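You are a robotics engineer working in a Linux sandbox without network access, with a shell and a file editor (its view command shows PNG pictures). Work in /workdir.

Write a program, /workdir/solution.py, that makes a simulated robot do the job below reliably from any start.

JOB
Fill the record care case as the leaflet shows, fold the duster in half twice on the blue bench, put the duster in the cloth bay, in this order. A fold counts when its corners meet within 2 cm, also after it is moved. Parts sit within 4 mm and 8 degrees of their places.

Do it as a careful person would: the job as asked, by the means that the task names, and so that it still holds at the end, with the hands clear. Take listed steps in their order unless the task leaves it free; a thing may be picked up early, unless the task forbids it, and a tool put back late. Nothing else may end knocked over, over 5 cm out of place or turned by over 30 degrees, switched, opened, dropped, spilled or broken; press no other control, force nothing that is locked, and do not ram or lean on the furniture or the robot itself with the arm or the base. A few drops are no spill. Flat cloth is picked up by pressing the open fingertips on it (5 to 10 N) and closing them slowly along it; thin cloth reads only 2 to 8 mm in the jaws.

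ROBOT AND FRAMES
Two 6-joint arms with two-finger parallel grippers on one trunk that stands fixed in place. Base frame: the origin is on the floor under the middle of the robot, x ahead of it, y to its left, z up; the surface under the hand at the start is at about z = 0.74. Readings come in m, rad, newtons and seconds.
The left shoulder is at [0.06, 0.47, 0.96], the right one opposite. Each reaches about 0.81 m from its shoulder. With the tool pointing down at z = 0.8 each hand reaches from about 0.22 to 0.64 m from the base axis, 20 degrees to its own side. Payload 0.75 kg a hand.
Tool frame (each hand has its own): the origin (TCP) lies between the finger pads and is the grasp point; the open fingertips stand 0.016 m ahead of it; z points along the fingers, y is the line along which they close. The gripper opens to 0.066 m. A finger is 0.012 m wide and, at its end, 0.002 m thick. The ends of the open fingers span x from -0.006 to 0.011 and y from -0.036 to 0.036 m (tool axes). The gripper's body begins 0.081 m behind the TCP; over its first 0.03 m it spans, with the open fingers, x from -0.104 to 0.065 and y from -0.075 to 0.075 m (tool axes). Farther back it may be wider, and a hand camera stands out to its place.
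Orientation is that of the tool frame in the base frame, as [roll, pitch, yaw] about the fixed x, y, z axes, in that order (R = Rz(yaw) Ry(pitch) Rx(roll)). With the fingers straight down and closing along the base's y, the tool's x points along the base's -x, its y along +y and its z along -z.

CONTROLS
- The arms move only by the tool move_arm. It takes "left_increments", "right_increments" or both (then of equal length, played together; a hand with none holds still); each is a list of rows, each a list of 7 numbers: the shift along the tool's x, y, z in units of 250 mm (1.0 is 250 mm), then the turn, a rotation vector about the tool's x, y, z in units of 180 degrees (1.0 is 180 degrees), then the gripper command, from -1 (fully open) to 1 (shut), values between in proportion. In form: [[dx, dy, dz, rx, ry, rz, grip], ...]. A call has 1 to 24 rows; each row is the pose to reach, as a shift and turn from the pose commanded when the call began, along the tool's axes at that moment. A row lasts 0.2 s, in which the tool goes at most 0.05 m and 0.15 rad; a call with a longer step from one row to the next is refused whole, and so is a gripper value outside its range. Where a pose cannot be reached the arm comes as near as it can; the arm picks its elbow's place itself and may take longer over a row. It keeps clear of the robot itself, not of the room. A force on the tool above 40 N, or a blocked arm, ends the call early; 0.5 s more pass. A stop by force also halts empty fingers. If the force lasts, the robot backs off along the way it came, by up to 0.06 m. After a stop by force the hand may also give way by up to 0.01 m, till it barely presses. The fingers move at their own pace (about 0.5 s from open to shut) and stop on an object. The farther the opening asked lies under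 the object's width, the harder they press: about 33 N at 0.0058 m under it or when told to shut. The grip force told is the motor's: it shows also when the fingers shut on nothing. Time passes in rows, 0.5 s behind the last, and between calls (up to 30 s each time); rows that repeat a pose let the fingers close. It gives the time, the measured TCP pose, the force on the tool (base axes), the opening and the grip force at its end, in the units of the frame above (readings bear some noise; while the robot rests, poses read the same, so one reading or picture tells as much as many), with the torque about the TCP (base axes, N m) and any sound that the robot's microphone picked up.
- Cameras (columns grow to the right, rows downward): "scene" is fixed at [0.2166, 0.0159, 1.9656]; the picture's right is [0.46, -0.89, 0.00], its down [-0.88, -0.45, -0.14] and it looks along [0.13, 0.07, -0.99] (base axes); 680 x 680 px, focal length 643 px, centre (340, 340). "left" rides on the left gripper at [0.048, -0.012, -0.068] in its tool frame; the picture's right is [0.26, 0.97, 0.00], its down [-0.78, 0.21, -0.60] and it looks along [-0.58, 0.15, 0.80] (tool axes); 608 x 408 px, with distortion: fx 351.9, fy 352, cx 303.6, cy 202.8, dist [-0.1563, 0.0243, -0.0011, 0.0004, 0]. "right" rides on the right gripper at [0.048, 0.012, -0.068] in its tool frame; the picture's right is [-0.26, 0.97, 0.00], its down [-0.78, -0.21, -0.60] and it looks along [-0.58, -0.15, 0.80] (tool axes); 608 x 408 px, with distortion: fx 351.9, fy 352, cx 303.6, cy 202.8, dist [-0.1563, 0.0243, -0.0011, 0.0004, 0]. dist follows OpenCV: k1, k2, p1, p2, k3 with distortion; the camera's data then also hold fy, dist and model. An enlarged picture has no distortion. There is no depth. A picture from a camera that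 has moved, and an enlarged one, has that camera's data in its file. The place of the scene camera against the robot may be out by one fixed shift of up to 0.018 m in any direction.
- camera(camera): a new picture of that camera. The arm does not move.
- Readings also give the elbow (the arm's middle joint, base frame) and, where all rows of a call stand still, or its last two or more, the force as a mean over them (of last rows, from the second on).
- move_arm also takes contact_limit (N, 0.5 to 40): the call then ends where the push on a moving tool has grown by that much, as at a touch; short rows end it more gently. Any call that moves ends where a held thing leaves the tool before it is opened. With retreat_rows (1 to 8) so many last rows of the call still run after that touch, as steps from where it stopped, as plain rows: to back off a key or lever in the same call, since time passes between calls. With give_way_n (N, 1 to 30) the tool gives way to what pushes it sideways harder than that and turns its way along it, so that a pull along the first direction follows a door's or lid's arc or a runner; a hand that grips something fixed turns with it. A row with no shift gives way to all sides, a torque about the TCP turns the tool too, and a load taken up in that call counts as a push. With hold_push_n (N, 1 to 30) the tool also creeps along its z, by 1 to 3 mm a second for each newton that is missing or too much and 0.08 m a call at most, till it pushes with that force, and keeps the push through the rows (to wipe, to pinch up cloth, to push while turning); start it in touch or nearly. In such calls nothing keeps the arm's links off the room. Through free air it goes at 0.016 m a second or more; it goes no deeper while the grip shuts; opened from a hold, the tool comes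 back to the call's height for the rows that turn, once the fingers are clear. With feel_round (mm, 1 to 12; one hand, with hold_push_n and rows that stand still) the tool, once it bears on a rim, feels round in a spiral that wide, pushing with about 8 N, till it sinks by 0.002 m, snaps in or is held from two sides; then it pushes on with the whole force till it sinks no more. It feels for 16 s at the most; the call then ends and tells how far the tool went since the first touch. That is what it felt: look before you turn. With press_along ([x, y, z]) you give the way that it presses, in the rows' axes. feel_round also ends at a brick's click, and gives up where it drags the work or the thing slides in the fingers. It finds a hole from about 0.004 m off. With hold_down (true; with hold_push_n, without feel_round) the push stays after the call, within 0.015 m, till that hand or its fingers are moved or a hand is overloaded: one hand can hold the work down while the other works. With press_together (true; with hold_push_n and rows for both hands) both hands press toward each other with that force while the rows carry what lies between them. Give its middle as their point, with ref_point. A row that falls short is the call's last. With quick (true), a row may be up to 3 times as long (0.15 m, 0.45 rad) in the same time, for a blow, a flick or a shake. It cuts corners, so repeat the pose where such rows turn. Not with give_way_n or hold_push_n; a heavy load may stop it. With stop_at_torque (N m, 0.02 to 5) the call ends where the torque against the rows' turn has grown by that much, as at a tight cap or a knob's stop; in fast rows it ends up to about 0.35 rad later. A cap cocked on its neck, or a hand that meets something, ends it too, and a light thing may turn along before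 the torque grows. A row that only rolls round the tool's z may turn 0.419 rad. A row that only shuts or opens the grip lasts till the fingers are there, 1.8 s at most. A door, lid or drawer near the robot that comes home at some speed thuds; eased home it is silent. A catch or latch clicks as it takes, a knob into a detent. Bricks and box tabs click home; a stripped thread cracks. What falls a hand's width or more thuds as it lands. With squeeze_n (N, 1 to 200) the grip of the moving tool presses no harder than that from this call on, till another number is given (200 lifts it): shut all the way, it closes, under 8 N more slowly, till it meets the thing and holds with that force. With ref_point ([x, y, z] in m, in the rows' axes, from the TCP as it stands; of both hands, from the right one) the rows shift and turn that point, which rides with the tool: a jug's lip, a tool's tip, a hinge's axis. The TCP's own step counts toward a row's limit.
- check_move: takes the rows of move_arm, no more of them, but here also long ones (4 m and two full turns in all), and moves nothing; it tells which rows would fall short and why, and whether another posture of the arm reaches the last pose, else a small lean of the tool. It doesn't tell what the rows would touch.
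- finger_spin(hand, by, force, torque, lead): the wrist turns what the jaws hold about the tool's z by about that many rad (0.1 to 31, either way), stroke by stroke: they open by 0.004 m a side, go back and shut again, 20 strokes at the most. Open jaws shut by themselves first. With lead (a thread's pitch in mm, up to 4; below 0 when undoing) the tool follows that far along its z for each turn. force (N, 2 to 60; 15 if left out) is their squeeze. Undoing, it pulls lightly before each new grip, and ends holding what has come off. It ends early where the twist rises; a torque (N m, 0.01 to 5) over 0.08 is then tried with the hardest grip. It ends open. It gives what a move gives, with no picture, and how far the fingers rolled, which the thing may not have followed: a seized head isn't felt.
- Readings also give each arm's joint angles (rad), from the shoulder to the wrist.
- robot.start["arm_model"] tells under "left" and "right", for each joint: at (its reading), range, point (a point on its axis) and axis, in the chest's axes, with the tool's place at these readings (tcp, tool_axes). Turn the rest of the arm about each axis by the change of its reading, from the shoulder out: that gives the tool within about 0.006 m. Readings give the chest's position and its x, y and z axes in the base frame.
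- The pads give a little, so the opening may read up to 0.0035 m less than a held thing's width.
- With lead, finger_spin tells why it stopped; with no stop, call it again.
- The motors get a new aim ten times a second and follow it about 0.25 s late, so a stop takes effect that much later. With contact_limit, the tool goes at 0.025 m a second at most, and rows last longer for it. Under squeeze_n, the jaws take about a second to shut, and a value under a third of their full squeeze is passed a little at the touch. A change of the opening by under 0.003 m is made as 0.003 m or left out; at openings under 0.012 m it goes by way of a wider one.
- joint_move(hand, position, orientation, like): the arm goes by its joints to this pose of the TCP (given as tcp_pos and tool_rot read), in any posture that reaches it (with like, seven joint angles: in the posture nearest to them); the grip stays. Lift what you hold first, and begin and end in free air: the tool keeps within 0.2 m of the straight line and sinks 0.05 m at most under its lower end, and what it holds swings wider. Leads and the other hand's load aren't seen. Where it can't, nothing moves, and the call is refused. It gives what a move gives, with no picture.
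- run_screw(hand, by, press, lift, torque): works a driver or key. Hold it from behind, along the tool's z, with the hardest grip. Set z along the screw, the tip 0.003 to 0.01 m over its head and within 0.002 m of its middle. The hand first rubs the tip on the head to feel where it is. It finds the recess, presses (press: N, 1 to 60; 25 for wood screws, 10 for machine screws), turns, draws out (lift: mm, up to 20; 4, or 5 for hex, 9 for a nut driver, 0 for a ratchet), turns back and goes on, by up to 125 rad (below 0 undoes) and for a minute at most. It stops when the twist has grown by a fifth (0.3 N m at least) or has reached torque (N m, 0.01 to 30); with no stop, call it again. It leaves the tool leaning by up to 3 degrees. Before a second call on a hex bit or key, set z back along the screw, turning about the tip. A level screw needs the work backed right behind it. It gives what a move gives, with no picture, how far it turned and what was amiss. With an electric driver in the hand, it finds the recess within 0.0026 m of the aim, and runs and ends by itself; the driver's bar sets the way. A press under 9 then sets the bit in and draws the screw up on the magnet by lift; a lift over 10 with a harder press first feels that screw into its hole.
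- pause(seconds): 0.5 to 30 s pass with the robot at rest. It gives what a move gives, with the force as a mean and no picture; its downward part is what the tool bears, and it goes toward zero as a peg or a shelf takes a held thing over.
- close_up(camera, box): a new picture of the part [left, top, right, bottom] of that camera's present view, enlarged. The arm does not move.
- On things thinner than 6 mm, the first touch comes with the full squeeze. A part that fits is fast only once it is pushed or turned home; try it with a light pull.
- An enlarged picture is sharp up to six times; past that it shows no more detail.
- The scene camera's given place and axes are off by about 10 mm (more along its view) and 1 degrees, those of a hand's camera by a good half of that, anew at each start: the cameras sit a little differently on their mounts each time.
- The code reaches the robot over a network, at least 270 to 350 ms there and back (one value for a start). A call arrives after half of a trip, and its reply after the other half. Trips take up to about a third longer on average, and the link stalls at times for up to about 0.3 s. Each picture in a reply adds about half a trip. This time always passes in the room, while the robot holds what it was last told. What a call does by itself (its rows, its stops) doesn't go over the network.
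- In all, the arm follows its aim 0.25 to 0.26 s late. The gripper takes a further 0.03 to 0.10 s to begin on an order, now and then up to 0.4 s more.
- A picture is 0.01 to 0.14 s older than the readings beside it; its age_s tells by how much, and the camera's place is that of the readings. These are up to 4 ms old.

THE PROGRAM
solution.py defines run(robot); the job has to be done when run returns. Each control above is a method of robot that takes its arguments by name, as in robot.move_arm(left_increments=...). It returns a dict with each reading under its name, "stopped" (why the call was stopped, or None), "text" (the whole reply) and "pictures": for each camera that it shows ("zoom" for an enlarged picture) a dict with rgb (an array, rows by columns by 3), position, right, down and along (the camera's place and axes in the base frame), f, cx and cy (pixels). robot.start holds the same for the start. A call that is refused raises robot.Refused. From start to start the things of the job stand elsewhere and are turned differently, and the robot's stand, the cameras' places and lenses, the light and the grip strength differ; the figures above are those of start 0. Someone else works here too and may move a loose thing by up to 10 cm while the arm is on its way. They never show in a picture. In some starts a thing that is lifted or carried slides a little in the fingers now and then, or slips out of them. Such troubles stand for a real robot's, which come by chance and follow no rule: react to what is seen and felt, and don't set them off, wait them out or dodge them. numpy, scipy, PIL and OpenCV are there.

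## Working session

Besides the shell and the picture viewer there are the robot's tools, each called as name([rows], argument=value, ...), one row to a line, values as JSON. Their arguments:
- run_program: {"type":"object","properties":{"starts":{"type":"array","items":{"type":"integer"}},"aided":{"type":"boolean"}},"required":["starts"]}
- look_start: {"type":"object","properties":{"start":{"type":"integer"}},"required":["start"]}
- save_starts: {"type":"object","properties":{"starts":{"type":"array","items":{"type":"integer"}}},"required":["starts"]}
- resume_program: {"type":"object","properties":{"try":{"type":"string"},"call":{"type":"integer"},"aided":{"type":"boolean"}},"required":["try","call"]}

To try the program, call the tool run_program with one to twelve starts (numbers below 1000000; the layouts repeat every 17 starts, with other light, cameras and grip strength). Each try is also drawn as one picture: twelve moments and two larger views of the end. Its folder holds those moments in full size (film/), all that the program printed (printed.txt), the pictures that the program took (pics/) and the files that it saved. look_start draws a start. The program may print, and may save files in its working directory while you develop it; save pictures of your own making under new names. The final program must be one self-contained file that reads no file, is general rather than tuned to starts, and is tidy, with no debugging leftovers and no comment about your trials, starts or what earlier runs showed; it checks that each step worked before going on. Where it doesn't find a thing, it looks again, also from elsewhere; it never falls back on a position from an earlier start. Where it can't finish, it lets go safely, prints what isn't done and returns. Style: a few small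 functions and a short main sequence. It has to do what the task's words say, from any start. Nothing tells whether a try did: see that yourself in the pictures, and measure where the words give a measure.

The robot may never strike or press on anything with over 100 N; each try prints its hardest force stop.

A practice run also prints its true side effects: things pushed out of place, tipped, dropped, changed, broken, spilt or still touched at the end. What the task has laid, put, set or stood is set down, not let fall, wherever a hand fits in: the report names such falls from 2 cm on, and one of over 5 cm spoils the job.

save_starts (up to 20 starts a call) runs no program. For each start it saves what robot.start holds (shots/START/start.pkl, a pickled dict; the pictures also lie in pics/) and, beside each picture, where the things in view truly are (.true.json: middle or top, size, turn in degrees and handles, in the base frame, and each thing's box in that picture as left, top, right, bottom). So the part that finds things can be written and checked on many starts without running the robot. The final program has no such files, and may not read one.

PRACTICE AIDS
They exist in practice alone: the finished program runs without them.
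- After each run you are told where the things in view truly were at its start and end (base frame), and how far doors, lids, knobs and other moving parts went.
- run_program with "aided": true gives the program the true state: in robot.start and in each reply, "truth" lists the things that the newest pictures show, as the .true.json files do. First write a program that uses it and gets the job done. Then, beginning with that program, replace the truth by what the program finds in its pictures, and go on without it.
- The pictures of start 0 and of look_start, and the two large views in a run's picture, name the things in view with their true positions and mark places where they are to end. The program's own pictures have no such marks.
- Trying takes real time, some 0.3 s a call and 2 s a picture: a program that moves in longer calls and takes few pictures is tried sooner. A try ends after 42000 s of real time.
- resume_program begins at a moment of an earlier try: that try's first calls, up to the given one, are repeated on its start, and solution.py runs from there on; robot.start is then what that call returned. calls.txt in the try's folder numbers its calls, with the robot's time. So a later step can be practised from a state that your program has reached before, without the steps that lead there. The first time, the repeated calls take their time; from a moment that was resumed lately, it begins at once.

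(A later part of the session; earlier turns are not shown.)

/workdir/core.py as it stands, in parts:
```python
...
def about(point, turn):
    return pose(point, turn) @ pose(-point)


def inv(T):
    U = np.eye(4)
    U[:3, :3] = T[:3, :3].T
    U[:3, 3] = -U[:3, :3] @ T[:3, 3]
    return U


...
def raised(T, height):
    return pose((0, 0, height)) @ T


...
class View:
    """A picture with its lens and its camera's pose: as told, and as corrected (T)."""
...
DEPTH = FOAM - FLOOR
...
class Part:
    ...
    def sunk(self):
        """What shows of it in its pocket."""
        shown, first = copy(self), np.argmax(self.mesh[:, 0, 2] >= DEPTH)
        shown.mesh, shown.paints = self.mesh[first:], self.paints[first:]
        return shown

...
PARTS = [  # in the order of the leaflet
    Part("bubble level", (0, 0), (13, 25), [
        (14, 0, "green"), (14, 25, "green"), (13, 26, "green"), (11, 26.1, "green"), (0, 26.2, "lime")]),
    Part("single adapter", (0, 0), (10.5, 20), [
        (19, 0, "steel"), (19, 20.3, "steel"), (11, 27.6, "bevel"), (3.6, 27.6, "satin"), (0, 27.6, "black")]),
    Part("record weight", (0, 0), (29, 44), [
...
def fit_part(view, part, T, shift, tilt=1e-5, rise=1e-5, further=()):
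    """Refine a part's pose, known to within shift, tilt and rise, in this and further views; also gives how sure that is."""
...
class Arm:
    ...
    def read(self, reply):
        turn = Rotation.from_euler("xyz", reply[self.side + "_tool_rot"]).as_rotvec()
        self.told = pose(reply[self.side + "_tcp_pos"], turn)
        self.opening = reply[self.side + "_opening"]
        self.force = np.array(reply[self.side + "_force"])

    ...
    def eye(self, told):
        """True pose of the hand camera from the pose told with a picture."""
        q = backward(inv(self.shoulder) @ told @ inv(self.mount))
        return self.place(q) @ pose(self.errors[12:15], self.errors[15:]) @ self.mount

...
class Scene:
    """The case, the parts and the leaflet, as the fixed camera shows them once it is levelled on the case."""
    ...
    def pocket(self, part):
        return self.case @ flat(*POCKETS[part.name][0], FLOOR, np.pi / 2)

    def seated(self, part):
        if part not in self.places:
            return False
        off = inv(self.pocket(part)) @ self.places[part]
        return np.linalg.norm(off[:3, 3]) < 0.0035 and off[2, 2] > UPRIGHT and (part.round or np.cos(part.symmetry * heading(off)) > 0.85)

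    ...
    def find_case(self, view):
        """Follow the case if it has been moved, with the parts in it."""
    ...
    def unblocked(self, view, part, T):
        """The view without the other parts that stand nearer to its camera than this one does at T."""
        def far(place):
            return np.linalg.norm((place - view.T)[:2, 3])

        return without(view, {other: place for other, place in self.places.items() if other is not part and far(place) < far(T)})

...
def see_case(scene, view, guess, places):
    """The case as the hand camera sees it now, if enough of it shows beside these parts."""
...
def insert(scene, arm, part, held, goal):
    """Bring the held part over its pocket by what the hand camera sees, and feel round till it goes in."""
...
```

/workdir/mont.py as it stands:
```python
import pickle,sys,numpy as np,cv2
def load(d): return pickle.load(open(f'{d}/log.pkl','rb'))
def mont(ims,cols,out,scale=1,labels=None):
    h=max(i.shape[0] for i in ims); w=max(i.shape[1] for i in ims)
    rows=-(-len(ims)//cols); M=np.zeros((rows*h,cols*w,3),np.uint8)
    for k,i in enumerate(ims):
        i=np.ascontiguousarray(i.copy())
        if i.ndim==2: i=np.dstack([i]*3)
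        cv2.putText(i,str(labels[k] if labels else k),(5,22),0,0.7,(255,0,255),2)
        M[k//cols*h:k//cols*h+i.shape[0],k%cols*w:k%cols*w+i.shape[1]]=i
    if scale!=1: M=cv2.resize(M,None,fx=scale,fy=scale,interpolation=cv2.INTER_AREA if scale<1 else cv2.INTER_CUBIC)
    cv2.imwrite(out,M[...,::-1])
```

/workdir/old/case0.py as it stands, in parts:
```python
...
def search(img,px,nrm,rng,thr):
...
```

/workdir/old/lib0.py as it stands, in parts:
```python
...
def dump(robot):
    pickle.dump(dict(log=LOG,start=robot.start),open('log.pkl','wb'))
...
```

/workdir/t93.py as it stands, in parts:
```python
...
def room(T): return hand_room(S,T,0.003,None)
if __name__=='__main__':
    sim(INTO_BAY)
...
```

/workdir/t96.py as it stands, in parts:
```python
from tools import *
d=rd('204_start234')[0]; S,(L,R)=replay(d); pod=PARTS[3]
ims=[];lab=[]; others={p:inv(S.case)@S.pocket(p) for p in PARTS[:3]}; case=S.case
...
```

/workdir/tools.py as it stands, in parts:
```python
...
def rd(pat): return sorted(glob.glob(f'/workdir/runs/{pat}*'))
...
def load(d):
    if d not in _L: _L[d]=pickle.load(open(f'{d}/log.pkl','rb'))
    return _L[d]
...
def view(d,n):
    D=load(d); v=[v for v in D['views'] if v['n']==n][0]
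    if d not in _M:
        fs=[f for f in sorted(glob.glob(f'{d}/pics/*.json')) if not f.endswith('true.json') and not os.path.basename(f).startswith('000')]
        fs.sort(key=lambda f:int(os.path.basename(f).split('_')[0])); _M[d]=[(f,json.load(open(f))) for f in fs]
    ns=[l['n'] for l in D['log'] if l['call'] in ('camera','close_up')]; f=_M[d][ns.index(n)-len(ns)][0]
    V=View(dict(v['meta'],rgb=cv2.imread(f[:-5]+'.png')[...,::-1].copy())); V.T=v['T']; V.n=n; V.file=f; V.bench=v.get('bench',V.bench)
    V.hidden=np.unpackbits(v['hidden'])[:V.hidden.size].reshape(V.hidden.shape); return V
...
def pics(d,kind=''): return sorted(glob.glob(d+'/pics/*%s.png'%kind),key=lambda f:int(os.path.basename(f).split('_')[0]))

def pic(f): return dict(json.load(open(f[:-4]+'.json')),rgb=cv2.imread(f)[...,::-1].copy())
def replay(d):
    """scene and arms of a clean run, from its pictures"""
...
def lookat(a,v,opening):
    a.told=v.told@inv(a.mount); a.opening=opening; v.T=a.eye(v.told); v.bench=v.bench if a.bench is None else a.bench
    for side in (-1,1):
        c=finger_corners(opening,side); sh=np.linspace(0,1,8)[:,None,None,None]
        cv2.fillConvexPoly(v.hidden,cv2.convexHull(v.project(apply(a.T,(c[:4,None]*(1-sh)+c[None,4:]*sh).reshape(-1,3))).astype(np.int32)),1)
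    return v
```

View /workdir/v/a.png

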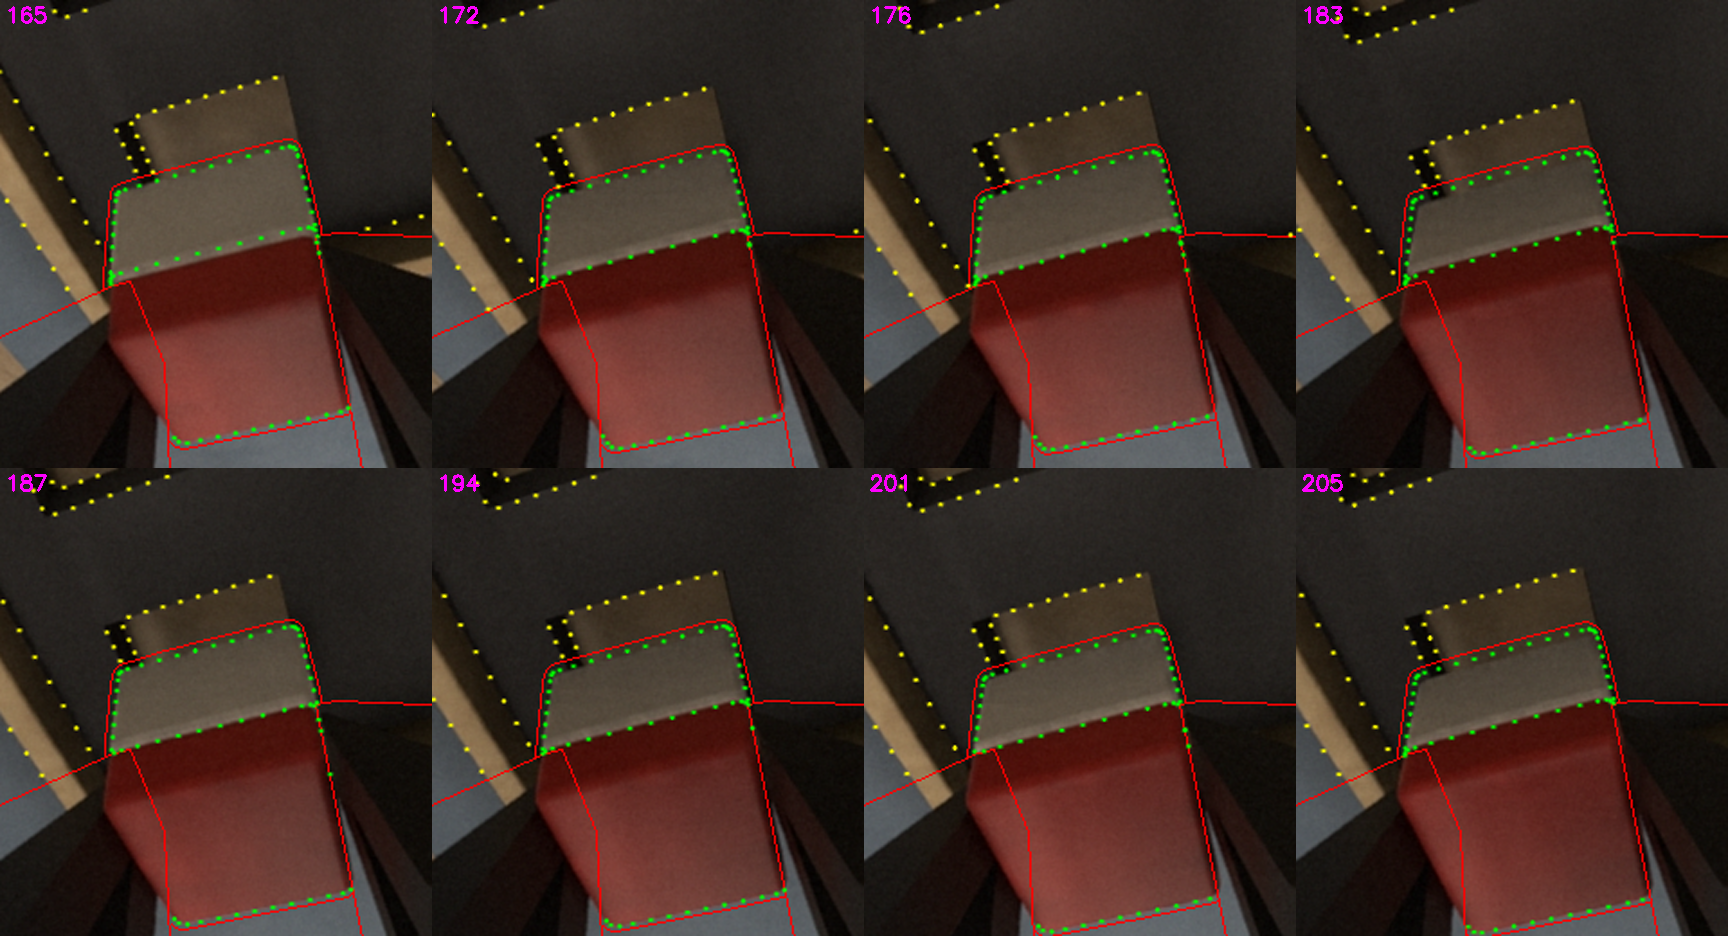

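```bash
cd /workdir && cat > t97.py <<'E'
import sys,re
from tools import *
from collections import Counter,defaultdict
st=defaultdict(list)
for d in sum([rd(p) for p in ('13','14','15','16','17')],[]):
    if not os.path.exists(d+'/notes.txt'): continue
    for b in open(d+'/notes.txt').read().split('PLAN ')[1:]:
        w=b.split()
        if w[1]!='insert': continue
        s=re.findall(r'SINK (\w+)',b); tilt=float(w[6])
        if not s: continue
        st[w[0]].append(len(s) if s[-1]=='True' else 0)
        if w[0]=='ssp':
            h=re.findall(r"held \[(.*?)\] tilt (\S+) m (\S+) open \S+ ?(TRUE-ERR \[.*?\])?",b); c=re.findall(r" case \[(.*?)\] tilt",b)
            st['pod'].append((tilt,len(s),d.split('/')[-1],h[0][0],h[0][2],h[0][3],c[0],re.findall(r"q \[(.*?)\]",b)[0].split()[-1]))
for k,v in st.items():
    if k!='pod': print(k,sorted(Counter(v).items()))
for r in sorted(st['pod']):
    if r[1]>1 or 10<r[0]<18: print(*r)
E
python3 t97.py | cut -c1-130 | sed 's/  */ /g' | head -90
```

```text
bl [(0, 3), (1, 120), (2, 16), (3, 1), (6, 1)]
sa [(1, 123), (2, 5), (3, 7), (4, 1)]
rw [(1, 123), (2, 9), (3, 5)]
ssp [(0, 3), (1, 87), (2, 28), (3, 12), (4, 10), (5, 2), (6, 1)]
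rb [(0, 1), (1, 95), (2, 18), (3, 22), (4, 6), (5, 4), (6, 2), (7, 1)]
sfb [(1, 123), (2, 5), (3, 3)]
sb [(1, 125), (2, 5), (3, 1)]
wb [(0, 17), (1, 110), (2, 16), (4, 2), (5, 1)]
0.0 2 142_start100 0.2 0.6 0.9 1.53 TRUE-ERR [0.1, 0.3, -0.1] -0. -0.1 0.4 -60.
0.0 2 144_start116 1.1 0.3 2. 1.46 TRUE-ERR [1.2, -1.0, 0.3] 0.7 0.3 0.1 -57.
0.0 2 154_start190 -0.5 -0.5 0.6 1.63 TRUE-ERR [0.4, 0.1, 1.0] -0.2 0.4 0.4 -58.
0.0 2 179_start223 -0.3 -0.4 1.2 1.68 TRUE-ERR [-0.5, 0.3, -0.1] 0.3 -0.1 0.3 -61.
0.0 3 136_start82 -0.7 0.1 1.5 1.64 TRUE-ERR [0.1, 0.2, 0.2] 0.1 -0.1 0.4 -57.
0.0 3 144_start121 1.3 0.7 1.5 1.36 TRUE-ERR [-0.0, -0.1, 0.2] 0.5 0.4 0.3 -62.
0.0 3 150_start150 -0.1 -0.2 0.9 1.58 TRUE-ERR [-0.4, 0.4, 0.3] -0.2 -0.2 0.8 -58.
0.0 3 151_start162 -0.3 -0.2 1. 1.62 TRUE-ERR [-0.7, 0.2, 0.7] 0.4 -0.5 0.6 -60.
0.0 3 152_start167 0.5 -0. 1.5 1.60 TRUE-ERR [0.5, -0.5, 0.4] 0.4 0.1 0.3 -57.
0.0 4 146_start133 -0.4 -0. 0.8 1.61 TRUE-ERR [0.6, 0.6, 0.0] 0.1 0.3 0.2 -57.
0.0 4 151_start159 0.1 -0.1 1.1 1.58 TRUE-ERR [-0.3, -0.2, 0.5] -0.1 -0.1 0.6 -62.
0.0 4 179_start229 0.9 0.5 0. 1.49 TRUE-ERR [0.8, 0.1, -1.1] -0. -0. 0.2 -60.
0.0 5 154_start194 -0.1 1.1 0.5 1.38 TRUE-ERR [0.7, 0.0, 0.5] 0.3 -0.5 0.5 80.
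3.4 2 136_start78 -0.2 -1.6 1. 1.56 TRUE-ERR [-0.1, 0.4, 0.6] 0.2 -0. 0.3 -64.
3.4 2 143_start112 -0.2 1.3 0.3 1.28 TRUE-ERR [0.4, -0.8, -0.2] 0.5 -0.4 0.3 -64.
3.4 2 149_start146 -0.1 -0. 1.3 1.43 TRUE-ERR [0.3, 0.1, 0.8] 0.2 0.5 0.4 -65.
3.4 2 152_start168 0.4 0.1 1. 1.68 TRUE-ERR [0.0, 0.4, 0.5] 0.1 -0.2 0.2 -66.
6.9 2 149_start147 0.4 0.4 0.7 1.58 TRUE-ERR [1.0, -0.1, 0.2] 0.1 0.3 0.1 -74.
6.9 2 153_start181 0.2 -0.8 0.4 1.39 TRUE-ERR [0.1, 0.4, 0.0] 0. 0. 0. -74.
10.3 1 136_start80 -1.4 -0.4 1.2 1.56 TRUE-ERR [0.2, 0.2, 0.3] 0.1 -0.1 0.3 -81.
10.3 1 136_start92 0.9 0.3 1.2 1.46 TRUE-ERR [-0.6, -0.4, 0.6] 0.3 -0.6 0.7 -122.
10.3 1 142_start102 -0.8 -0.4 0.8 1.11 TRUE-ERR [-0.1, 1.2, 0.8] 0. 0. 0. 129.
10.3 1 143_start114 -0.6 1.3 0.5 1.38 TRUE-ERR [1.0, 0.0, -0.2] -0.1 0.3 0.1 -81.
10.3 1 144_start119 -0.2 0.6 1.2 1.16 TRUE-ERR [0.2, -0.2, 0.2] 0. 0. 0. 129.
10.3 1 144_start124 -0.3 -0.5 0.8 1.16 TRUE-ERR [0.8, -0.4, -0.2] 0. 0. 0. 137.
10.3 1 149_start136 -1.8 -0.8 1.3 1.23 TRUE-ERR [0.7, 0.5, 0.0] 0. 0. 0. 129.
10.3 1 150_start153 -1.8 0.2 -1.9 1.13 TRUE-ERR [0.4, 0.3, 0.3] 0. 0. 0. 129.
10.3 1 151_start158 -1.2 -0.1 1.1 1.16 TRUE-ERR [0.5, 0.4, 0.4] 0. 0. 0. 137.
10.3 1 153_start182 0.3 0.6 0.3 1.65 TRUE-ERR [0.5, 0.1, 0.7] -0.1 0.1 0.4 -82.
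10.3 1 154_start187 -1.4 -0.2 1. 1.16 TRUE-ERR [-0.1, 0.7, 0.0] 0. 0. 0. 129.
10.3 1 154_start192 -1.4 -0.5 1.3 1.15 TRUE-ERR [1.3, -0.4, 0.5] 0. 0. 0. 137.
10.3 1 169_start204 -0.9 0.3 0.7 1.23 TRUE-ERR [0.3, 0.2, -0.0] 0.1 -0.5 -0.6 129.
10.3 1 169_start209 -1. -0.6 1. 1.19 TRUE-ERR [-0.1, 0.2, 0.7] 0. 0. 0. 138.
10.3 1 169_start216 -0.5 0.1 1. 1.37 TRUE-ERR [0.1, 0.1, 0.5] 0.1 0.1 0.2 -82.
10.3 1 179_start226 0.5 -0.1 1.4 1.17 TRUE-ERR [0.4, 0.4, 0.8] 0. 0. 0. 136.
10.3 2 136_start85 0. -0.3 0.8 1.16 TRUE-ERR [0.6, 0.9, 0.3] 0. 0. 0. 129.
10.3 2 149_start141 -0.3 -0.7 1.6 1.10 TRUE-ERR [0.3, 0.6, 0.1] 0. 0. 0. 137.
10.3 2 151_start165 -0.9 -0.2 0.3 1.45 TRUE-ERR [0.8, 0.4, 0.0] 0.3 0.4 0.1 -81.
10.3 2 152_start170 0.4 -1. 1.6 1.13 TRUE-ERR [0.8, 1.6, 0.1] 0. 0. 0. 128.
10.3 2 152_start175 0.5 0. 1.7 1.17 TRUE-ERR [0.2, 0.3, 0.4] 0. 0. 0. 137.
10.3 2 169_start148 -0.3 0.1 1. 1.56 TRUE-ERR [0.9, -0.3, -0.4] 0.4 0.5 -0.1 -82.
10.3 2 179_start2045 -1.1 0. 1. 1.15 TRUE-ERR [0.6, 0.1, 0.2] 0. 0. 0. 137.
10.3 3 151_start148 -0.8 0.8 1.2 1.55 TRUE-ERR [0.5, 0.1, 0.3] 0.5 0.4 0.1 -81.
10.3 4 143_start107 0.9 -0.2 0.4 0.95 TRUE-ERR [0.6, -0.6, -0.2] 0. 0. 0. 137.
11.2 3 142_start103 1.2 0.6 0.9 1.14 TRUE-ERR [-0.9, 0.7, -2.2] -0.6 1. -0.1 -60.
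11.5 8 154_start194 -1.7 6.4 -1.7 1.28 TRUE-ERR [0.9, -0.3, 0.1] 0. 0. 0. 80.
13.8 1 143_start106 -0.5 -0.2 0.7 0.96 TRUE-ERR [0.5, -0.1, 0.2] -0.3 -0.9 -0.1 140.
13.8 1 143_start111 -0.6 -0.3 1.1 1.02 TRUE-ERR [0.8, 0.5, 0.2] 0.5 -0.9 -0.7 139.
13.8 1 146_start128 -1.5 -0.8 1. 1.14 TRUE-ERR [0.0, 0.8, -0.3] 0. 0. 0. 139.
13.8 1 146_start131 -0.4 -0.2 0.9 1.67 TRUE-ERR [0.3, 0.6, 0.9] 0.1 0.2 0.4 -91.
13.8 1 149_start140 -0.1 -0.5 0.5 1.14 TRUE-ERR [0.5, 0.5, 0.2] 0. 0. 0. 140.
13.8 1 149_start145 0.7 0.1 0.9 1.18 TRUE-ERR [0.5, 0.1, 0.2] 0. 0. 0. 139.
13.8 1 169_start213 0.3 -0.6 0.9 1.07 TRUE-ERR [0.4, 0.3, 0.6] 0. 0. 0. 139.
13.8 1 179_start2044 -0.2 -0. 1.3 1.07 TRUE-ERR [0.4, 0.6, 0.2] 0. 0. 0. 140.
13.8 2 144_start123 -1.5 -1.2 0.4 1.12 TRUE-ERR [0.6, 0.5, 0.1] 0. 0. 0. 140.
13.8 2 151_start157 -1.7 0.1 0.4 0.97 TRUE-ERR [1.8, -0.9, -0.1] 0. 0. 0. 140.
13.8 2 153_start179 -0.1 0.3 0.7 1.14 TRUE-ERR [0.9, 0.0, 0.7] 0. 0. 0. 139.
13.8 2 154_start191 -0.6 -0.5 0.7 1.11 TRUE-ERR [0.1, -0.7, -0.1] 0. 0. 0. 139.
13.8 2 156_start208 -1.2 -0.3 1. 1.16 TRUE-ERR [0.5, 0.3, 0.2] 0. 0. 0. 141.
13.8 2 169_start157 -0.4 -0.6 0. 1.04 TRUE-ERR [1.6, -0.1, -0.1] 0. 0. 0. 140.
13.8 3 154_start196 0.7 0. -4.5 0.99 TRUE-ERR [0.8, 0.1, -0.1] 0.2 -0.2 0.2 138.
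13.8 3 179_start225 -0.9 0.3 0.7 1.21 TRUE-ERR [1.0, 0.2, 0.1] 0. 0. 0. 140.
13.8 6 152_start174 -1.5 -0.7 1.1 1.06 TRUE-ERR [0.2, 0.4, 0.5] 0. 0. 0. 140.
17.2 1 136_start81 1.5 -1.7 0.6 0.98 TRUE-ERR [-0.0, 0.5, 0.0] 0. 0. 0. 146.
17.2 1 136_start88 -0.3 -0. 0.4 1.12 TRUE-ERR [-0.5, -0.4, 0.6] 0. 0. 0. 143.
17.2 1 152_start173 0.4 -0. 1. 0.98 TRUE-ERR [0.3, -0.2, 0.1] 0. 0. 0. 143.
17.2 1 153_start183 -0.2 0.6 1.9 1.06 TRUE-ERR [-0.0, 0.4, 0.6] 0. 0. 0. 145.
17.2 2 143_start115 1.1 -0.9 1.1 1.04 TRUE-ERR [0.7, 0.1, -0.1] 0.7 -0.7 -0.5 146.
17.2 2 146_start132 0.6 0.1 1. 1.13 TRUE-ERR [1.2, 1.2, -0.3] 0. 0. 0. 146.
17.2 2 150_start156 0.6 -0.1 0.9 1.13 TRUE-ERR [0.3, 0.1, 0.7] 0. 0. 0. 142.
17.2 2 156_start156 1.3 0.1 1. 1.01 TRUE-ERR [0.4, -0.1, 0.6] 0. 0. 0. 142.
17.2 3 179_start2043 0.2 -0.4 1.3 1.08 TRUE-ERR [0.7, 0.3, -0.2] 0. 0. 0. 142.
17.2 4 150_start149 0.6 -0.4 1.4 1.11 TRUE-ERR [0.5, 1.3, 0.3] 0. 0. 0. 145.
17.2 4 151_start166 1.5 0.1 1.2 1.11 TRUE-ERR [0.7, 0.5, 0.4] 0. 0. 0. 145.
24.1 2 179_start2047 -0.9 0.2 1.2 1.61 TRUE-ERR [-0.3, 0.4, 0.3] 0.1 -0.3 0.5 -143.
24.1 4 149_start143 -0.2 -0.3 1.2 1.59 TRUE-ERR [1.1, -1.1, 0.3] 0.5 0.2 0.6 -142.
24.1 4 154_start186 0.1 -1.2 0.6 1.05 TRUE-ERR [1.9, -0.8, 0.0] 0.2 -1.1 -0.4 149.
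24.1 5 144_start126 -1.4 -0. 1.3 1.64 TRUE-ERR [0.1, 0.0, 0.3] 0.1 -0.3 0.5 -142.
24.1 8 154_start194 1. 1.1 0.5 1.49 TRUE-ERR [1.7, -2.0, -0.2] 0.4 -0.1 0.5 -142.
24.6 4 169_start211 1.8 0.9 0.1 1.44 TRUE-ERR [0.3, 0.3, 0.3] 0. 0. 0. 79.
27.5 3 150_start152 -0.2 0. 1.1 1.07 TRUE-ERR [0.3, 0.7, 0.9] 0.2 -0.7 -0.5 150.
27.5 3 179_start220 0. -0.6 1.5 1.10 TRUE-ERR [-0.4, 0.7, 0.7] 0.3 -0.8 -0.3 151.
```

```bash
cd /workdir && nproc && cat > t98.py <<'E'
from tools import *
from multiprocessing import Pool
PN={p.name:p for p in PARTS}
def score(v,part,home):
    s=fit_part(v,part.sunk(),home,0.002,0.02,rise=0.0005); off=(s[0]-home)[:2,3]
    ps=[fit_part(v,part.sunk(),raised(home,z),0.002,0.1,rise=0.002) for z in (0.004,0.008,DEPTH)]
    ts=[fit_part(v,part.sunk(),raised(home,0.004)@about((0,0,DEPTH),(*turn,0)),0.001,0.03,rise=0.001) for turn in 0.3*np.r_[np.eye(2),-np.eye(2)]]
    p=max(ps,key=lambda f:f[1]); t=max(ts,key=lambda f:f[1])
    return s[1],np.linalg.norm(off)*1000,p[1]-s[1],t[1]-s[1],np.degrees(np.arccos(t[0][2,2]))
def one(d):
    out=[]
    try: D=load(d)
    except Exception: return out
    for n,name,home in D['keep'].get('seated',[]):
        try: v=view(d,n)
        except Exception: continue
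        tr=[t for t in D['log'][n-1]['r'].get('truth') or [] if t['name']==name]
        out.append((d.split('/')[-1],n,name,tr[0]['foot_top_z'][0] if tr else 0,tr[0]['tilt'] if tr else -1,*score(v,PN[name],home)))
    return out
if __name__=='__main__':
    R=sum(Pool(4).map(one,sum([rd(p) for p in ('14','15','16','17')],[])),[]); pickle.dump(R,open('cache/seat.pkl','wb'))
    for name in PN:
        a=np.array([r[5:] for r in R if r[2]==name]); print(name,len(a),'m',np.quantile(a[:,0],[0,.5]),'off',np.quantile(a[:,1],[.5,.95,1]).round(1),'tilted-settled',np.sort(a[:,3])[-4:].round(2))
    for r in R:
        if r[8]>0 or r[4]>3: print(*r[:5],np.round(r[5:],2))
    d=rd('204_start234')[0]; S,(L,A)=replay(d); pod=PARTS[3]; v=lookat(A,View(pic(d+'/pics/255_right.png')),0.036)
    case=see_case(S,v,S.case,{p:S.pocket(p) for p in PARTS[:4]}); print(score(v,pod,case@inv(S.case)@S.pocket(pod)))
E
time OMP_NUM_THREADS=1 python3 t98.py
```

```text
2multiprocessing.pool.RemoteTraceback: 
"""
Traceback (most recent call last):
  File "/workdir/t98.py", line 18, in one
    out.append((d.split('/')[-1],n,name,tr[0]['foot_top_z'][0] if tr else 0,tr[0]['tilt'] if tr else -1,*score(v,PN[name],home)))
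                                                                                                         ~~~~~^^^^^^^^^^^^^^^^^
  File "/workdir/t98.py", line 7, in score
    ts=[fit_part(v,part.sunk(),raised(home,0.004)@about((0,0,DEPTH),(*turn,0)),0.001,0.03,rise=0.001) for turn in 0.3*np.r_[np.eye(2),-np.eye(2)]]
                                                  ~~~~~^^^^^^^^^^^^^^^^^^^^^^^
  File "/workdir/core.py", line 44, in about
    return pose(point, turn) @ pose(-point)
                                    ^^^^^^
TypeError: bad operand type for unary -: 'tuple'
"""

The above exception was the direct cause of the following exception:

Traceback (most recent call last):
  File "/workdir/t98.py", line 21, in <module>
    R=sum(Pool(4).map(one,sum([rd(p) for p in ('14','15','16','17')],[])),[]); pickle.dump(R,open('cache/seat.pkl','wb'))
          ~~~~~~~~~~~^^^^^^^^^^^^^^^^^^^^^^^^^^^^^^^^^^^^^^^^^^^^^^^^^^^^
TypeError: bad operand type for unary -: 'tuple'

real	0m2.019s
user	0m1.916s
sys	0m0.835s
```

```bash
cd /workdir && sed -i 's/about((0,0,DEPTH),/about(part.middle,/; s/Pool(4)/Pool(2)/; s/for p in (.14.,.15.,.16.,.17.)/for p in ("149","15","16","17")/' t98.py && time OMP_NUM_THREADS=1 python3 t98.py
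```

```text
bubble level 90 m [1.1686 1.6787] off [0.8 1.1 1.2] tilted-settled [-0.5  -0.47 -0.47 -0.41]
single adapter 89 m [1.4823 1.6991] off [0.8 1.2 1.2] tilted-settled [-0.49 -0.48 -0.48 -0.48]
record weight 89 m [1.3071 1.4648] off [0.8 1.3 1.7] tilted-settled [-0.38 -0.37 -0.36 -0.36]
spare stylus pod 92 m [0.7392 1.5086] off [0.9 2.  2.7] tilted-settled [0.19 0.24 0.27 0.29]
record brush 96 m [0.921  1.6735] off [0.9 1.7 3.6] tilted-settled [-0.05  0.18  0.19  0.23]
stylus fluid bottle 86 m [1.1488 1.3231] off [0.8 1.5 2.4] tilted-settled [-0.52 -0.5  -0.5  -0.48]
stylus brush 86 m [0.257 1.3  ] off [0.9 1.7 1.8] tilted-settled [-0.21 -0.18  0.27  0.39]
wash bottle 86 m [1.0862 1.4904] off [1.1 2.2 3.6] tilted-settled [-0.63 -0.62 -0.6  -0.59]
149_start139 149 spare stylus pod 0.746 0 [ 1.22  1.07  0.13  0.29 18.06]
149_start141 154 spare stylus pod 0.746 0 [ 1.29  1.57  0.12  0.11 18.56]
149_start144 222 stylus brush 0.746 0 [ 0.26  0.   -0.01  0.27 17.56]
150_start149 177 spare stylus pod 0.746 0 [ 1.05  2.66  0.21  0.1  16.83]
150_start152 161 spare stylus pod 0.746 0 [ 0.87  0.18  0.02  0.06 16.41]
151_start148 161 spare stylus pod 0.746 0 [ 1.44  0.79  0.24  0.03 17.96]
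151_start158 146 spare stylus pod 0.746 0 [ 1.12  1.81  0.19  0.01 16.86]
151_start159 170 spare stylus pod 0.746 0 [ 1.52  1.12  0.03  0.11 17.99]
152_start169 151 spare stylus pod 0.746 0 [ 0.75  0.67  0.2   0.06 19.41]
152_start174 179 spare stylus pod 0.746 0 [ 1.22  0.93  0.21  0.19 18.98]
152_start175 205 record brush 0.747 17 [ 0.92  3.61  0.42  0.19 16.49]
154_start187 172 spare stylus pod 0.746 0 [ 1.19  1.12  0.07  0.12 18.62]
154_start192 149 spare stylus pod 0.746 0 [ 1.27  2.    0.09  0.02 18.36]
154_start196 179 spare stylus pod 0.746 0 [ 1.42  0.47  0.05  0.15 17.67]
154_start196 241 record brush 0.746 8 [ 1.31  0.35  0.45  0.18 16.15]
156_start208 163 spare stylus pod 0.746 0 [ 1.17  0.87  0.03  0.11 19.16]
169_start148 157 spare stylus pod 0.746 0 [ 1.41  1.39  0.23  0.03 17.65]
169_start211 139 spare stylus pod 0.746 24 [ 0.74  0.32  0.32  0.24 17.  ]
169_start215 170 spare stylus pod 0.746 0 [ 1.45  0.29  0.16  0.14 18.66]
179_start2044 159 spare stylus pod 0.746 24 [ 0.84  2.69  0.22 -0.   16.19]
179_start2045 153 spare stylus pod 0.746 0 [ 1.2   0.89  0.19  0.1  18.86]
179_start2047 142 spare stylus pod 0.746 27 [ 1.02  1.27  0.19  0.27 16.86]
179_start2047 195 spare stylus pod 0.746 0 [ 1.53  2.32  0.09  0.09 16.18]
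179_start220 158 spare stylus pod 0.746 0 [ 0.83  0.71  0.08  0.1  15.68]
179_start222 223 stylus brush 0.746 0 [ 0.33  0.   -0.04  0.39 17.03]
179_start225 233 record brush 0.746 8 [ 1.06  0.68  0.47  0.23 16.74]
(np.float64(1.2103926042097768), np.float64(2.65837795267634), np.float64(-0.04201391449648528), np.float64(0.032794554617689764), np.float64(17.866355494871183))
real	0m39.512s
user	1m6.226s
sys	0m2.431s
```

```bash
cd /workdir && cat > t99.py <<'E'
from tools import *
from multiprocessing import Pool
PN={p.name:p for p in PARTS}
def score(S,v,part):
    home=S.pocket(part); w=S.unblocked(v,part,home)
    a=fit_part(w,part.sunk(),home,0.001); b=fit_part(w,part.sunk(),home,0.005)
    return a[1],np.linalg.norm((a[0]-home)[:2,3])*1000,b[1],np.linalg.norm((b[0]-home)[:2,3])*1000
def one(d):
    out=[]
    try: D=load(d)
    except Exception: return out
    ks=sorted(D['keep'].get('places',{}))
    for k in ks:
        S=Scene.__new__(Scene); S.case,pl=D['keep']['places'][k]; S.places={PN[n]:T for n,T in pl.items()}
        try: v=view(d,k)
        except Exception: continue
        tr={t['name']:t for t in D['log'][k-1]['r'].get('truth') or []}
        for p in PARTS:
            if p.name in tr and np.linalg.norm((S.places[p]-S.pocket(p))[:2,3])<0.012 and (k==ks[-1] or tr[p.name]['tilt']>2 or not S.seated(p)):
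                out.append((d.split('/')[-1],k,p.name,S.seated(p),tr[p.name]['tilt'],*score(S,v,p)))
    return out
if __name__=='__main__':
    R=sum(Pool(2).map(one,sum([rd(p) for p in ('14','15','16','17')],[])),[])
    for name in PN:
        a=np.array([r[5:] for r in R if r[2]==name and r[4]<=2]); print(name,len(a),'m',np.quantile(a[:,0],[0,.05,.5]).round(2),'off',np.sort(a[:,1])[[len(a)//2,-3,-2,-1]].round(1),'off free',np.sort(a[:,3])[[len(a)//2,-3,-2,-1]].round(1),'gain',np.sort(a[:,2]-a[:,0])[-3:].round(2))
    for r in R:
        if r[4]>2 or not r[3]: print(*r[:5],np.round(r[5:],2))
    d=rd('204_start234')[0]; S,(L,A)=replay(d); pod=PARTS[3]; S.places={p:S.pocket(p) for p in PARTS[:4]}
    for f in pics(d,'zoom')[-8:]:
        v=View(pic(f)); v.T=S.whole.T; S.find_case(v); print(os.path.basename(f),np.round(score(S,v,pod),2))
E
time OMP_NUM_THREADS=1 python3 t99.py
```

```text
bubble level 126 m [1.08 1.26 1.45] off [0.7 1.2 1.3 1.3] off free [0.8 1.2 1.3 1.4] gain [0.06 0.06 0.07]
single adapter 124 m [1.49 1.52 1.73] off [0.9 1.6 1.6 1.7] off free [0.9 1.6 1.7 1.7] gain [0.01 0.01 0.01]
record weight 125 m [1.01 1.11 1.23] off [0.7 1.1 1.2 1.2] off free [0.8 1.3 1.3 1.4] gain [0.05 0.05 0.07]
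spare stylus pod 125 m [1.05 1.37 1.58] off [0.9 1.6 1.8 1.9] off free [1.7 4.3 4.3 4.5] gain [0.14 0.16 0.2 ]
record brush 130 m [1.41 1.6  1.73] off [0.7 1.4 1.4 1.5] off free [0.8 5.4 5.4 5.9] gain [0.04 0.07 0.07]
stylus fluid bottle 120 m [1.25 1.3  1.4 ] off [1.1 1.6 1.7 1.7] off free [1.1 1.7 1.7 1.8] gain [0.02 0.02 0.03]
stylus brush 120 m [1.16 1.24 1.33] off [1.1 1.8 1.8 1.9] off free [1.2 2.1 2.1 2.2] gain [0.03 0.03 0.03]
wash bottle 119 m [1.47 1.5  1.58] off [0.9 1.9 1.9 2. ] off free [0.9 1.9 2.  2.1] gain [0.01 0.01 0.01]
142_start102 232 record brush False 90 [1.19 0.82 1.42 6.97]
142_start102 291 record brush False 90 [1.25 0.31 1.25 0.53]
142_start102 335 record brush False 90 [1.23 0.44 1.28 1.61]
142_start102 411 record brush False 90 [1.17 0.58 1.39 7.45]
142_start102 430 record brush False 90 [1.2  1.01 1.4  7.48]
142_start102 446 record brush False 90 [1.19 1.05 1.4  7.6 ]
142_start102 473 record brush True 90 [1.28 0.84 1.42 3.14]
142_start102 488 record brush True 90 [1.26 0.7  1.41 3.17]
142_start102 496 record brush True 90 [1.28 0.75 1.42 3.08]
150_start156 210 record brush False 0 [1.69 0.76 1.69 0.84]
150_start156 229 record brush False 0 [1.69 0.88 1.69 0.92]
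150_start156 245 record brush False 0 [1.69 0.92 1.69 0.96]
152_start175 209 record brush False 17 [1.22 1.74 1.76 5.54]
152_start175 225 record brush False 17 [1.23 1.73 1.75 5.51]
154_start196 245 record brush False 8 [1.69 0.34 1.69 0.34]
169_start211 142 spare stylus pod False 24 [1.21 1.61 1.59 4.71]
179_start2044 163 spare stylus pod False 24 [1.07 1.18 1.14 2.67]
179_start2047 145 spare stylus pod False 27 [1.62 1.98 1.63 2.23]
179_start2047 157 spare stylus pod False 27 [1.63 1.97 1.63 2.22]
179_start225 237 record brush False 8 [1.6  0.7  1.62 0.82]
275_zoom.png [1.06 2.32 1.07 2.53]
296_zoom.png [1.05 2.01 1.05 2.2 ]
318_zoom.png [1.05 2.   1.06 2.14]
340_zoom.png [1.05 2.   1.06 2.2 ]
356_zoom.png [1.06 1.99 1.07 2.17]
377_zoom.png [1.03 2.02 1.05 2.19]
489_zoom.png [1.05 2.03 1.07 2.25]
526_zoom.png [1.05 2.03 1.06 2.25]
real	0m42.026s
user	0m59.943s
sys	0m2.676s
```

```bash
cd /workdir && python3 - <<'E'
import re,glob
from collections import Counter
C=Counter()
for f in sorted(glob.glob('runs/1[4-7]*/notes.txt')):
    L=open(f).read().split('\n')
    for i,l in enumerate(L):
        if 'SINK True' in l:
            low=[]
            for k in range(i-1,0,-1):
                if ' lower ' not in L[k]: break
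                m=re.search(r'lower \[(.*?)\] z (\S+)',L[k]); low.insert(0,(float(m[1].split()[2]),float(m[2])))
            s=[x for x in L[i:i+8] if 'SEATED' in x]
            if not s: continue
            z0=low[0][1]-low[0][0]; deep=[o for o,z in low if z-o<z0-11.5]
            w=s[0].split(); C[w[3],len(deep),w[4]]+=1
            if w[3] in('ssp','rb') and (w[4]=='False' or len(deep)>1): print(f[5:-10],w[0],w[3],w[4],[o for o,z in low if z-o<z0-5])
print(sorted(C.items()))
E
```

```text
142_start102 [228 rb False [1.3, 3.2]
142_start102 [287 rb False [0.1, 3.1]
142_start102 [331 rb False [2.4, 3.5]
142_start102 [407 rb False [1.2, 3.0]
143_start106 [236 rb True [1.1, 4.3, 4.3, 2.7]
143_start109 [238 rb True [1.6, 6.4, 6.2, 1.2]
143_start114 [173 rb True [1.1, 6.6, 2.4]
144_start123 [216 rb True [1.1, 7.4, 6.2, 2.0]
144_start124 [184 rb True [2.5, 4.8, 5.1, 2.9]
150_start151 [158 ssp True [0.1, 3.7, 3.7, 3.3]
150_start154 [181 rb True [1.6, 5.4, 1.7]
150_start156 [206 rb False [1.1, 1.0]
152_start175 [205 rb False [0.5, 0.8]
152_start175 [252 rb True [1.8, 4.6, 4.6, 2.1]
154_start192 [214 rb True [1.8, 5.2, 5.2, 2.0]
154_start195 [209 rb True [1.3, 6.7, 6.7, 1.6]
154_start196 [241 rb False [2.0, 3.0]
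169_start210 [228 rb True [1.6, 5.6, 5.6, 2.3]
169_start211 [139 ssp False [2.3, 2.0]
178_start2036 [119 rb True [2.4, 6.6, 6.7, 2.3]
179_start2044 [159 ssp False [2.8, 2.4]
179_start2047 [142 ssp False [2.8, 3.7, 3.3]
179_start225 [233 rb False [2.9, 3.2]
179_start229 [271 rb True [1.7, 4.5, 4.3, 1.3]
[(('bl', 1, 'True'), 126), (('rb', 0, 'False'), 2), (('rb', 0, 'True'), 3), (('rb', 1, 'False'), 6), (('rb', 1, 'True'), 113), (('rb', 2, 'True'), 2), (('rb', 3, 'True'), 10), (('rw', 1, 'True'), 124), (('rw', 2, 'True'), 1), (('sa', 0, 'True'), 15), (('sa', 1, 'True'), 109), (('sb', 1, 'True'), 120), (('sfb', 1, 'True'), 120), (('ssp', 0, 'True'), 2), (('ssp', 1, 'False'), 2), (('ssp', 1, 'True'), 122), (('ssp', 2, 'False'), 1), (('ssp', 3, 'True'), 1), (('wb', 1, 'True'), 119)]
```

```bash
cd /workdir && python3 - <<'E'
import re,glob,numpy as np
from collections import defaultdict
C=defaultdict(list);F=defaultdict(list)
for f in sorted(glob.glob('runs/1[4-7]*/notes.txt')):
    L=open(f).read().split('\n')
    for i,l in enumerate(L):
        if 'PLAN' in l: part=l.split()[3]
        if 'SINK' in l:
            low=[]
            for k in range(i-1,0,-1):
                if ' lower ' not in L[k]: break
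                m=re.search(r'lower \[(.*?)\] z (\S+)',L[k]); low.insert(0,(float(m[1].split()[2]),float(m[2])))
            z0=low[0][1]-low[0][0]; deep=[o for o,z in low if z-o<z0-5]
            if not deep: continue
            if 'True' in l: C[part].append((deep[0],deep[-1]))
            else: F[part].append(deep)
for k,v in C.items():
    a=np.array(v); print(k,'first',np.quantile(a[:,0],[.1,.5,.9]).round(1),np.sort(a[:,0])[-9:],'last',np.quantile(a[:,1],[.1,.5,.9]).round(1),np.sort(a[:,1])[-8:])
    print('   fails first',np.quantile([d[0] for d in F[k] if len(d)==1] or [0],[0,.1,.5,1]).round(1),'deep',[d for d in F[k] if len(d)>1][:7])
print([x for x in C['ssp'] if x[0]>1.3 or x[1]>1.2])
E
```

```text
bl first [-1.1 -0.2  0.8] [1.  1.1 1.1 1.3 1.4 1.4 1.4 1.5 1.9] last [0.3 0.9 1.4] [1.6 1.6 1.7 1.8 1.9 2.  2.1 2.2]
   fails first [ 3.9  4.8  5.4 12.1] deep [[-0.3, 4.5, 4.4, 4.4]]
sa first [-1.1 -0.2  0.8] [0.9 1.  1.1 1.3 1.3 1.4 1.5 1.8 1.9] last [0.2 0.8 1.7] [1.9 1.9 2.1 2.2 2.3 2.3 2.4 3.1]
   fails first [4.1 4.6 5.3 6.9] deep []
rw first [-1.1 -0.1  0.8] [1.2 1.2 1.4 1.4 1.5 1.7 1.7 2.5 2.7] last [0.5 1.  1.5] [1.8 1.8 1.9 2.1 2.1 2.2 2.2 2.3]
   fails first [3.2 3.3 3.7 4.9] deep [[2.9, 7.5, 5.6, 8.8]]
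ssp first [-0.7  0.   0.8] [1.2 1.3 1.3 1.7 1.7 2.3 2.8 2.8 2.8] last [0.5 1.2 1.9] [2.5 2.6 2.6 2.8 3.1 3.3 3.3 3.3]
   fails first [3.4 3.8 5.1 8.3] deep [[0.8, 4.1, 4.2, 4.0], [2.8, 5.4, 5.4, 5.4], [1.6, 3.7, 3.7, 3.5], [2.9, 4.3, 3.5, 3.8]]
rb first [-0.8  0.   1.4] [1.8 1.8 2.  2.4 2.4 2.5 2.7 2.8 2.9] last [0.8 1.5 2.6] [2.9 2.9 3.  3.  3.1 3.2 3.2 3.5]
   fails first [3.  3.3 5.8 7.9] deep [[1.8, 4.8, 4.7, 4.8], [1.5, 6.2, 5.9, 6.2], [0.9, 5.6, 5.4, 5.3], [2.9, 5.7, 5.6, 5.6], [2.9, 5.0, 5.5, 4.9], [2.6, 5.3, 5.2, 5.1], [2.0, 3.9, 3.8, 4.0]]
sb first [-0.7  0.1  0.9] [1.  1.1 1.1 1.2 1.4 1.4 1.5 1.8 1.8] last [0.9 1.5 2.2] [2.3 2.4 2.4 2.4 2.5 2.5 2.9 3.1]
   fails first [3.4 3.5 4.8 5.7] deep []
wb first [-0.8  0.1  1.1] [1.3 1.3 1.3 1.4 1.5 1.5 1.5 1.9 2.6] last [1.1 1.7 2.3] [2.6 2.6 2.6 2.7 2.7 2.8 3.1 3.3]
   fails first [ 3.3  5.5 24.3 31.6] deep [[-0.1, 5.1, 5.0, 4.9], [-0.4, 3.6, 3.7, 3.8]]
sfb first [-1.3 -0.2  0.6] [0.7 0.8 0.8 0.9 1.  1.  1.2 1.3 1.4] last [1.1 1.6 2.1] [2.2 2.3 2.3 2.3 2.4 2.7 2.8 3.4]
   fails first [5.6 5.7 5.9 6.7] deep [[-1.0, 4.2, 4.1, 4.1]]
[(-0.4, 1.6), (1.7, 3.1), (-0.4, 1.7), (-0.9, 1.4), (0.7, 1.7), (0.6, 1.6), (-1.1, 1.8), (-0.2, 1.3), (0.6, 1.9), (0.2, 2.6), (0.9, 1.9), (-0.0, 1.5), (1.7, 1.7), (0.1, 2.8), (-0.3, 1.4), (1.3, 1.6), (-1.6, 1.5), (2.8, 1.2), (-0.5, 1.6), (-0.7, 1.6), (0.1, 3.3), (-0.2, 1.3), (0.4, 1.6), (-0.2, 1.8), (-0.3, 1.3), (-0.3, 2.4), (0.3, 1.7), (0.0, 2.5), (0.8, 1.6), (-0.3, 1.4), (0.2, 1.4), (0.3, 1.8), (-1.1, 1.4), (0.1, 1.5), (0.0, 1.6), (0.3, 2.6), (0.1, 1.4), (0.3, 1.9), (-0.4, 1.4), (0.2, 3.3), (0.1, 2.1), (-0.2, 2.0), (2.3, 2.0), (0.6, 1.5), (0.1, 1.6), (-0.4, 1.4), (-0.5, 1.3), (0.2, 1.4), (2.8, 2.4), (-0.7, 1.3), (2.8, 3.3), (-0.9, 1.5), (1.2, 1.6)]
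```

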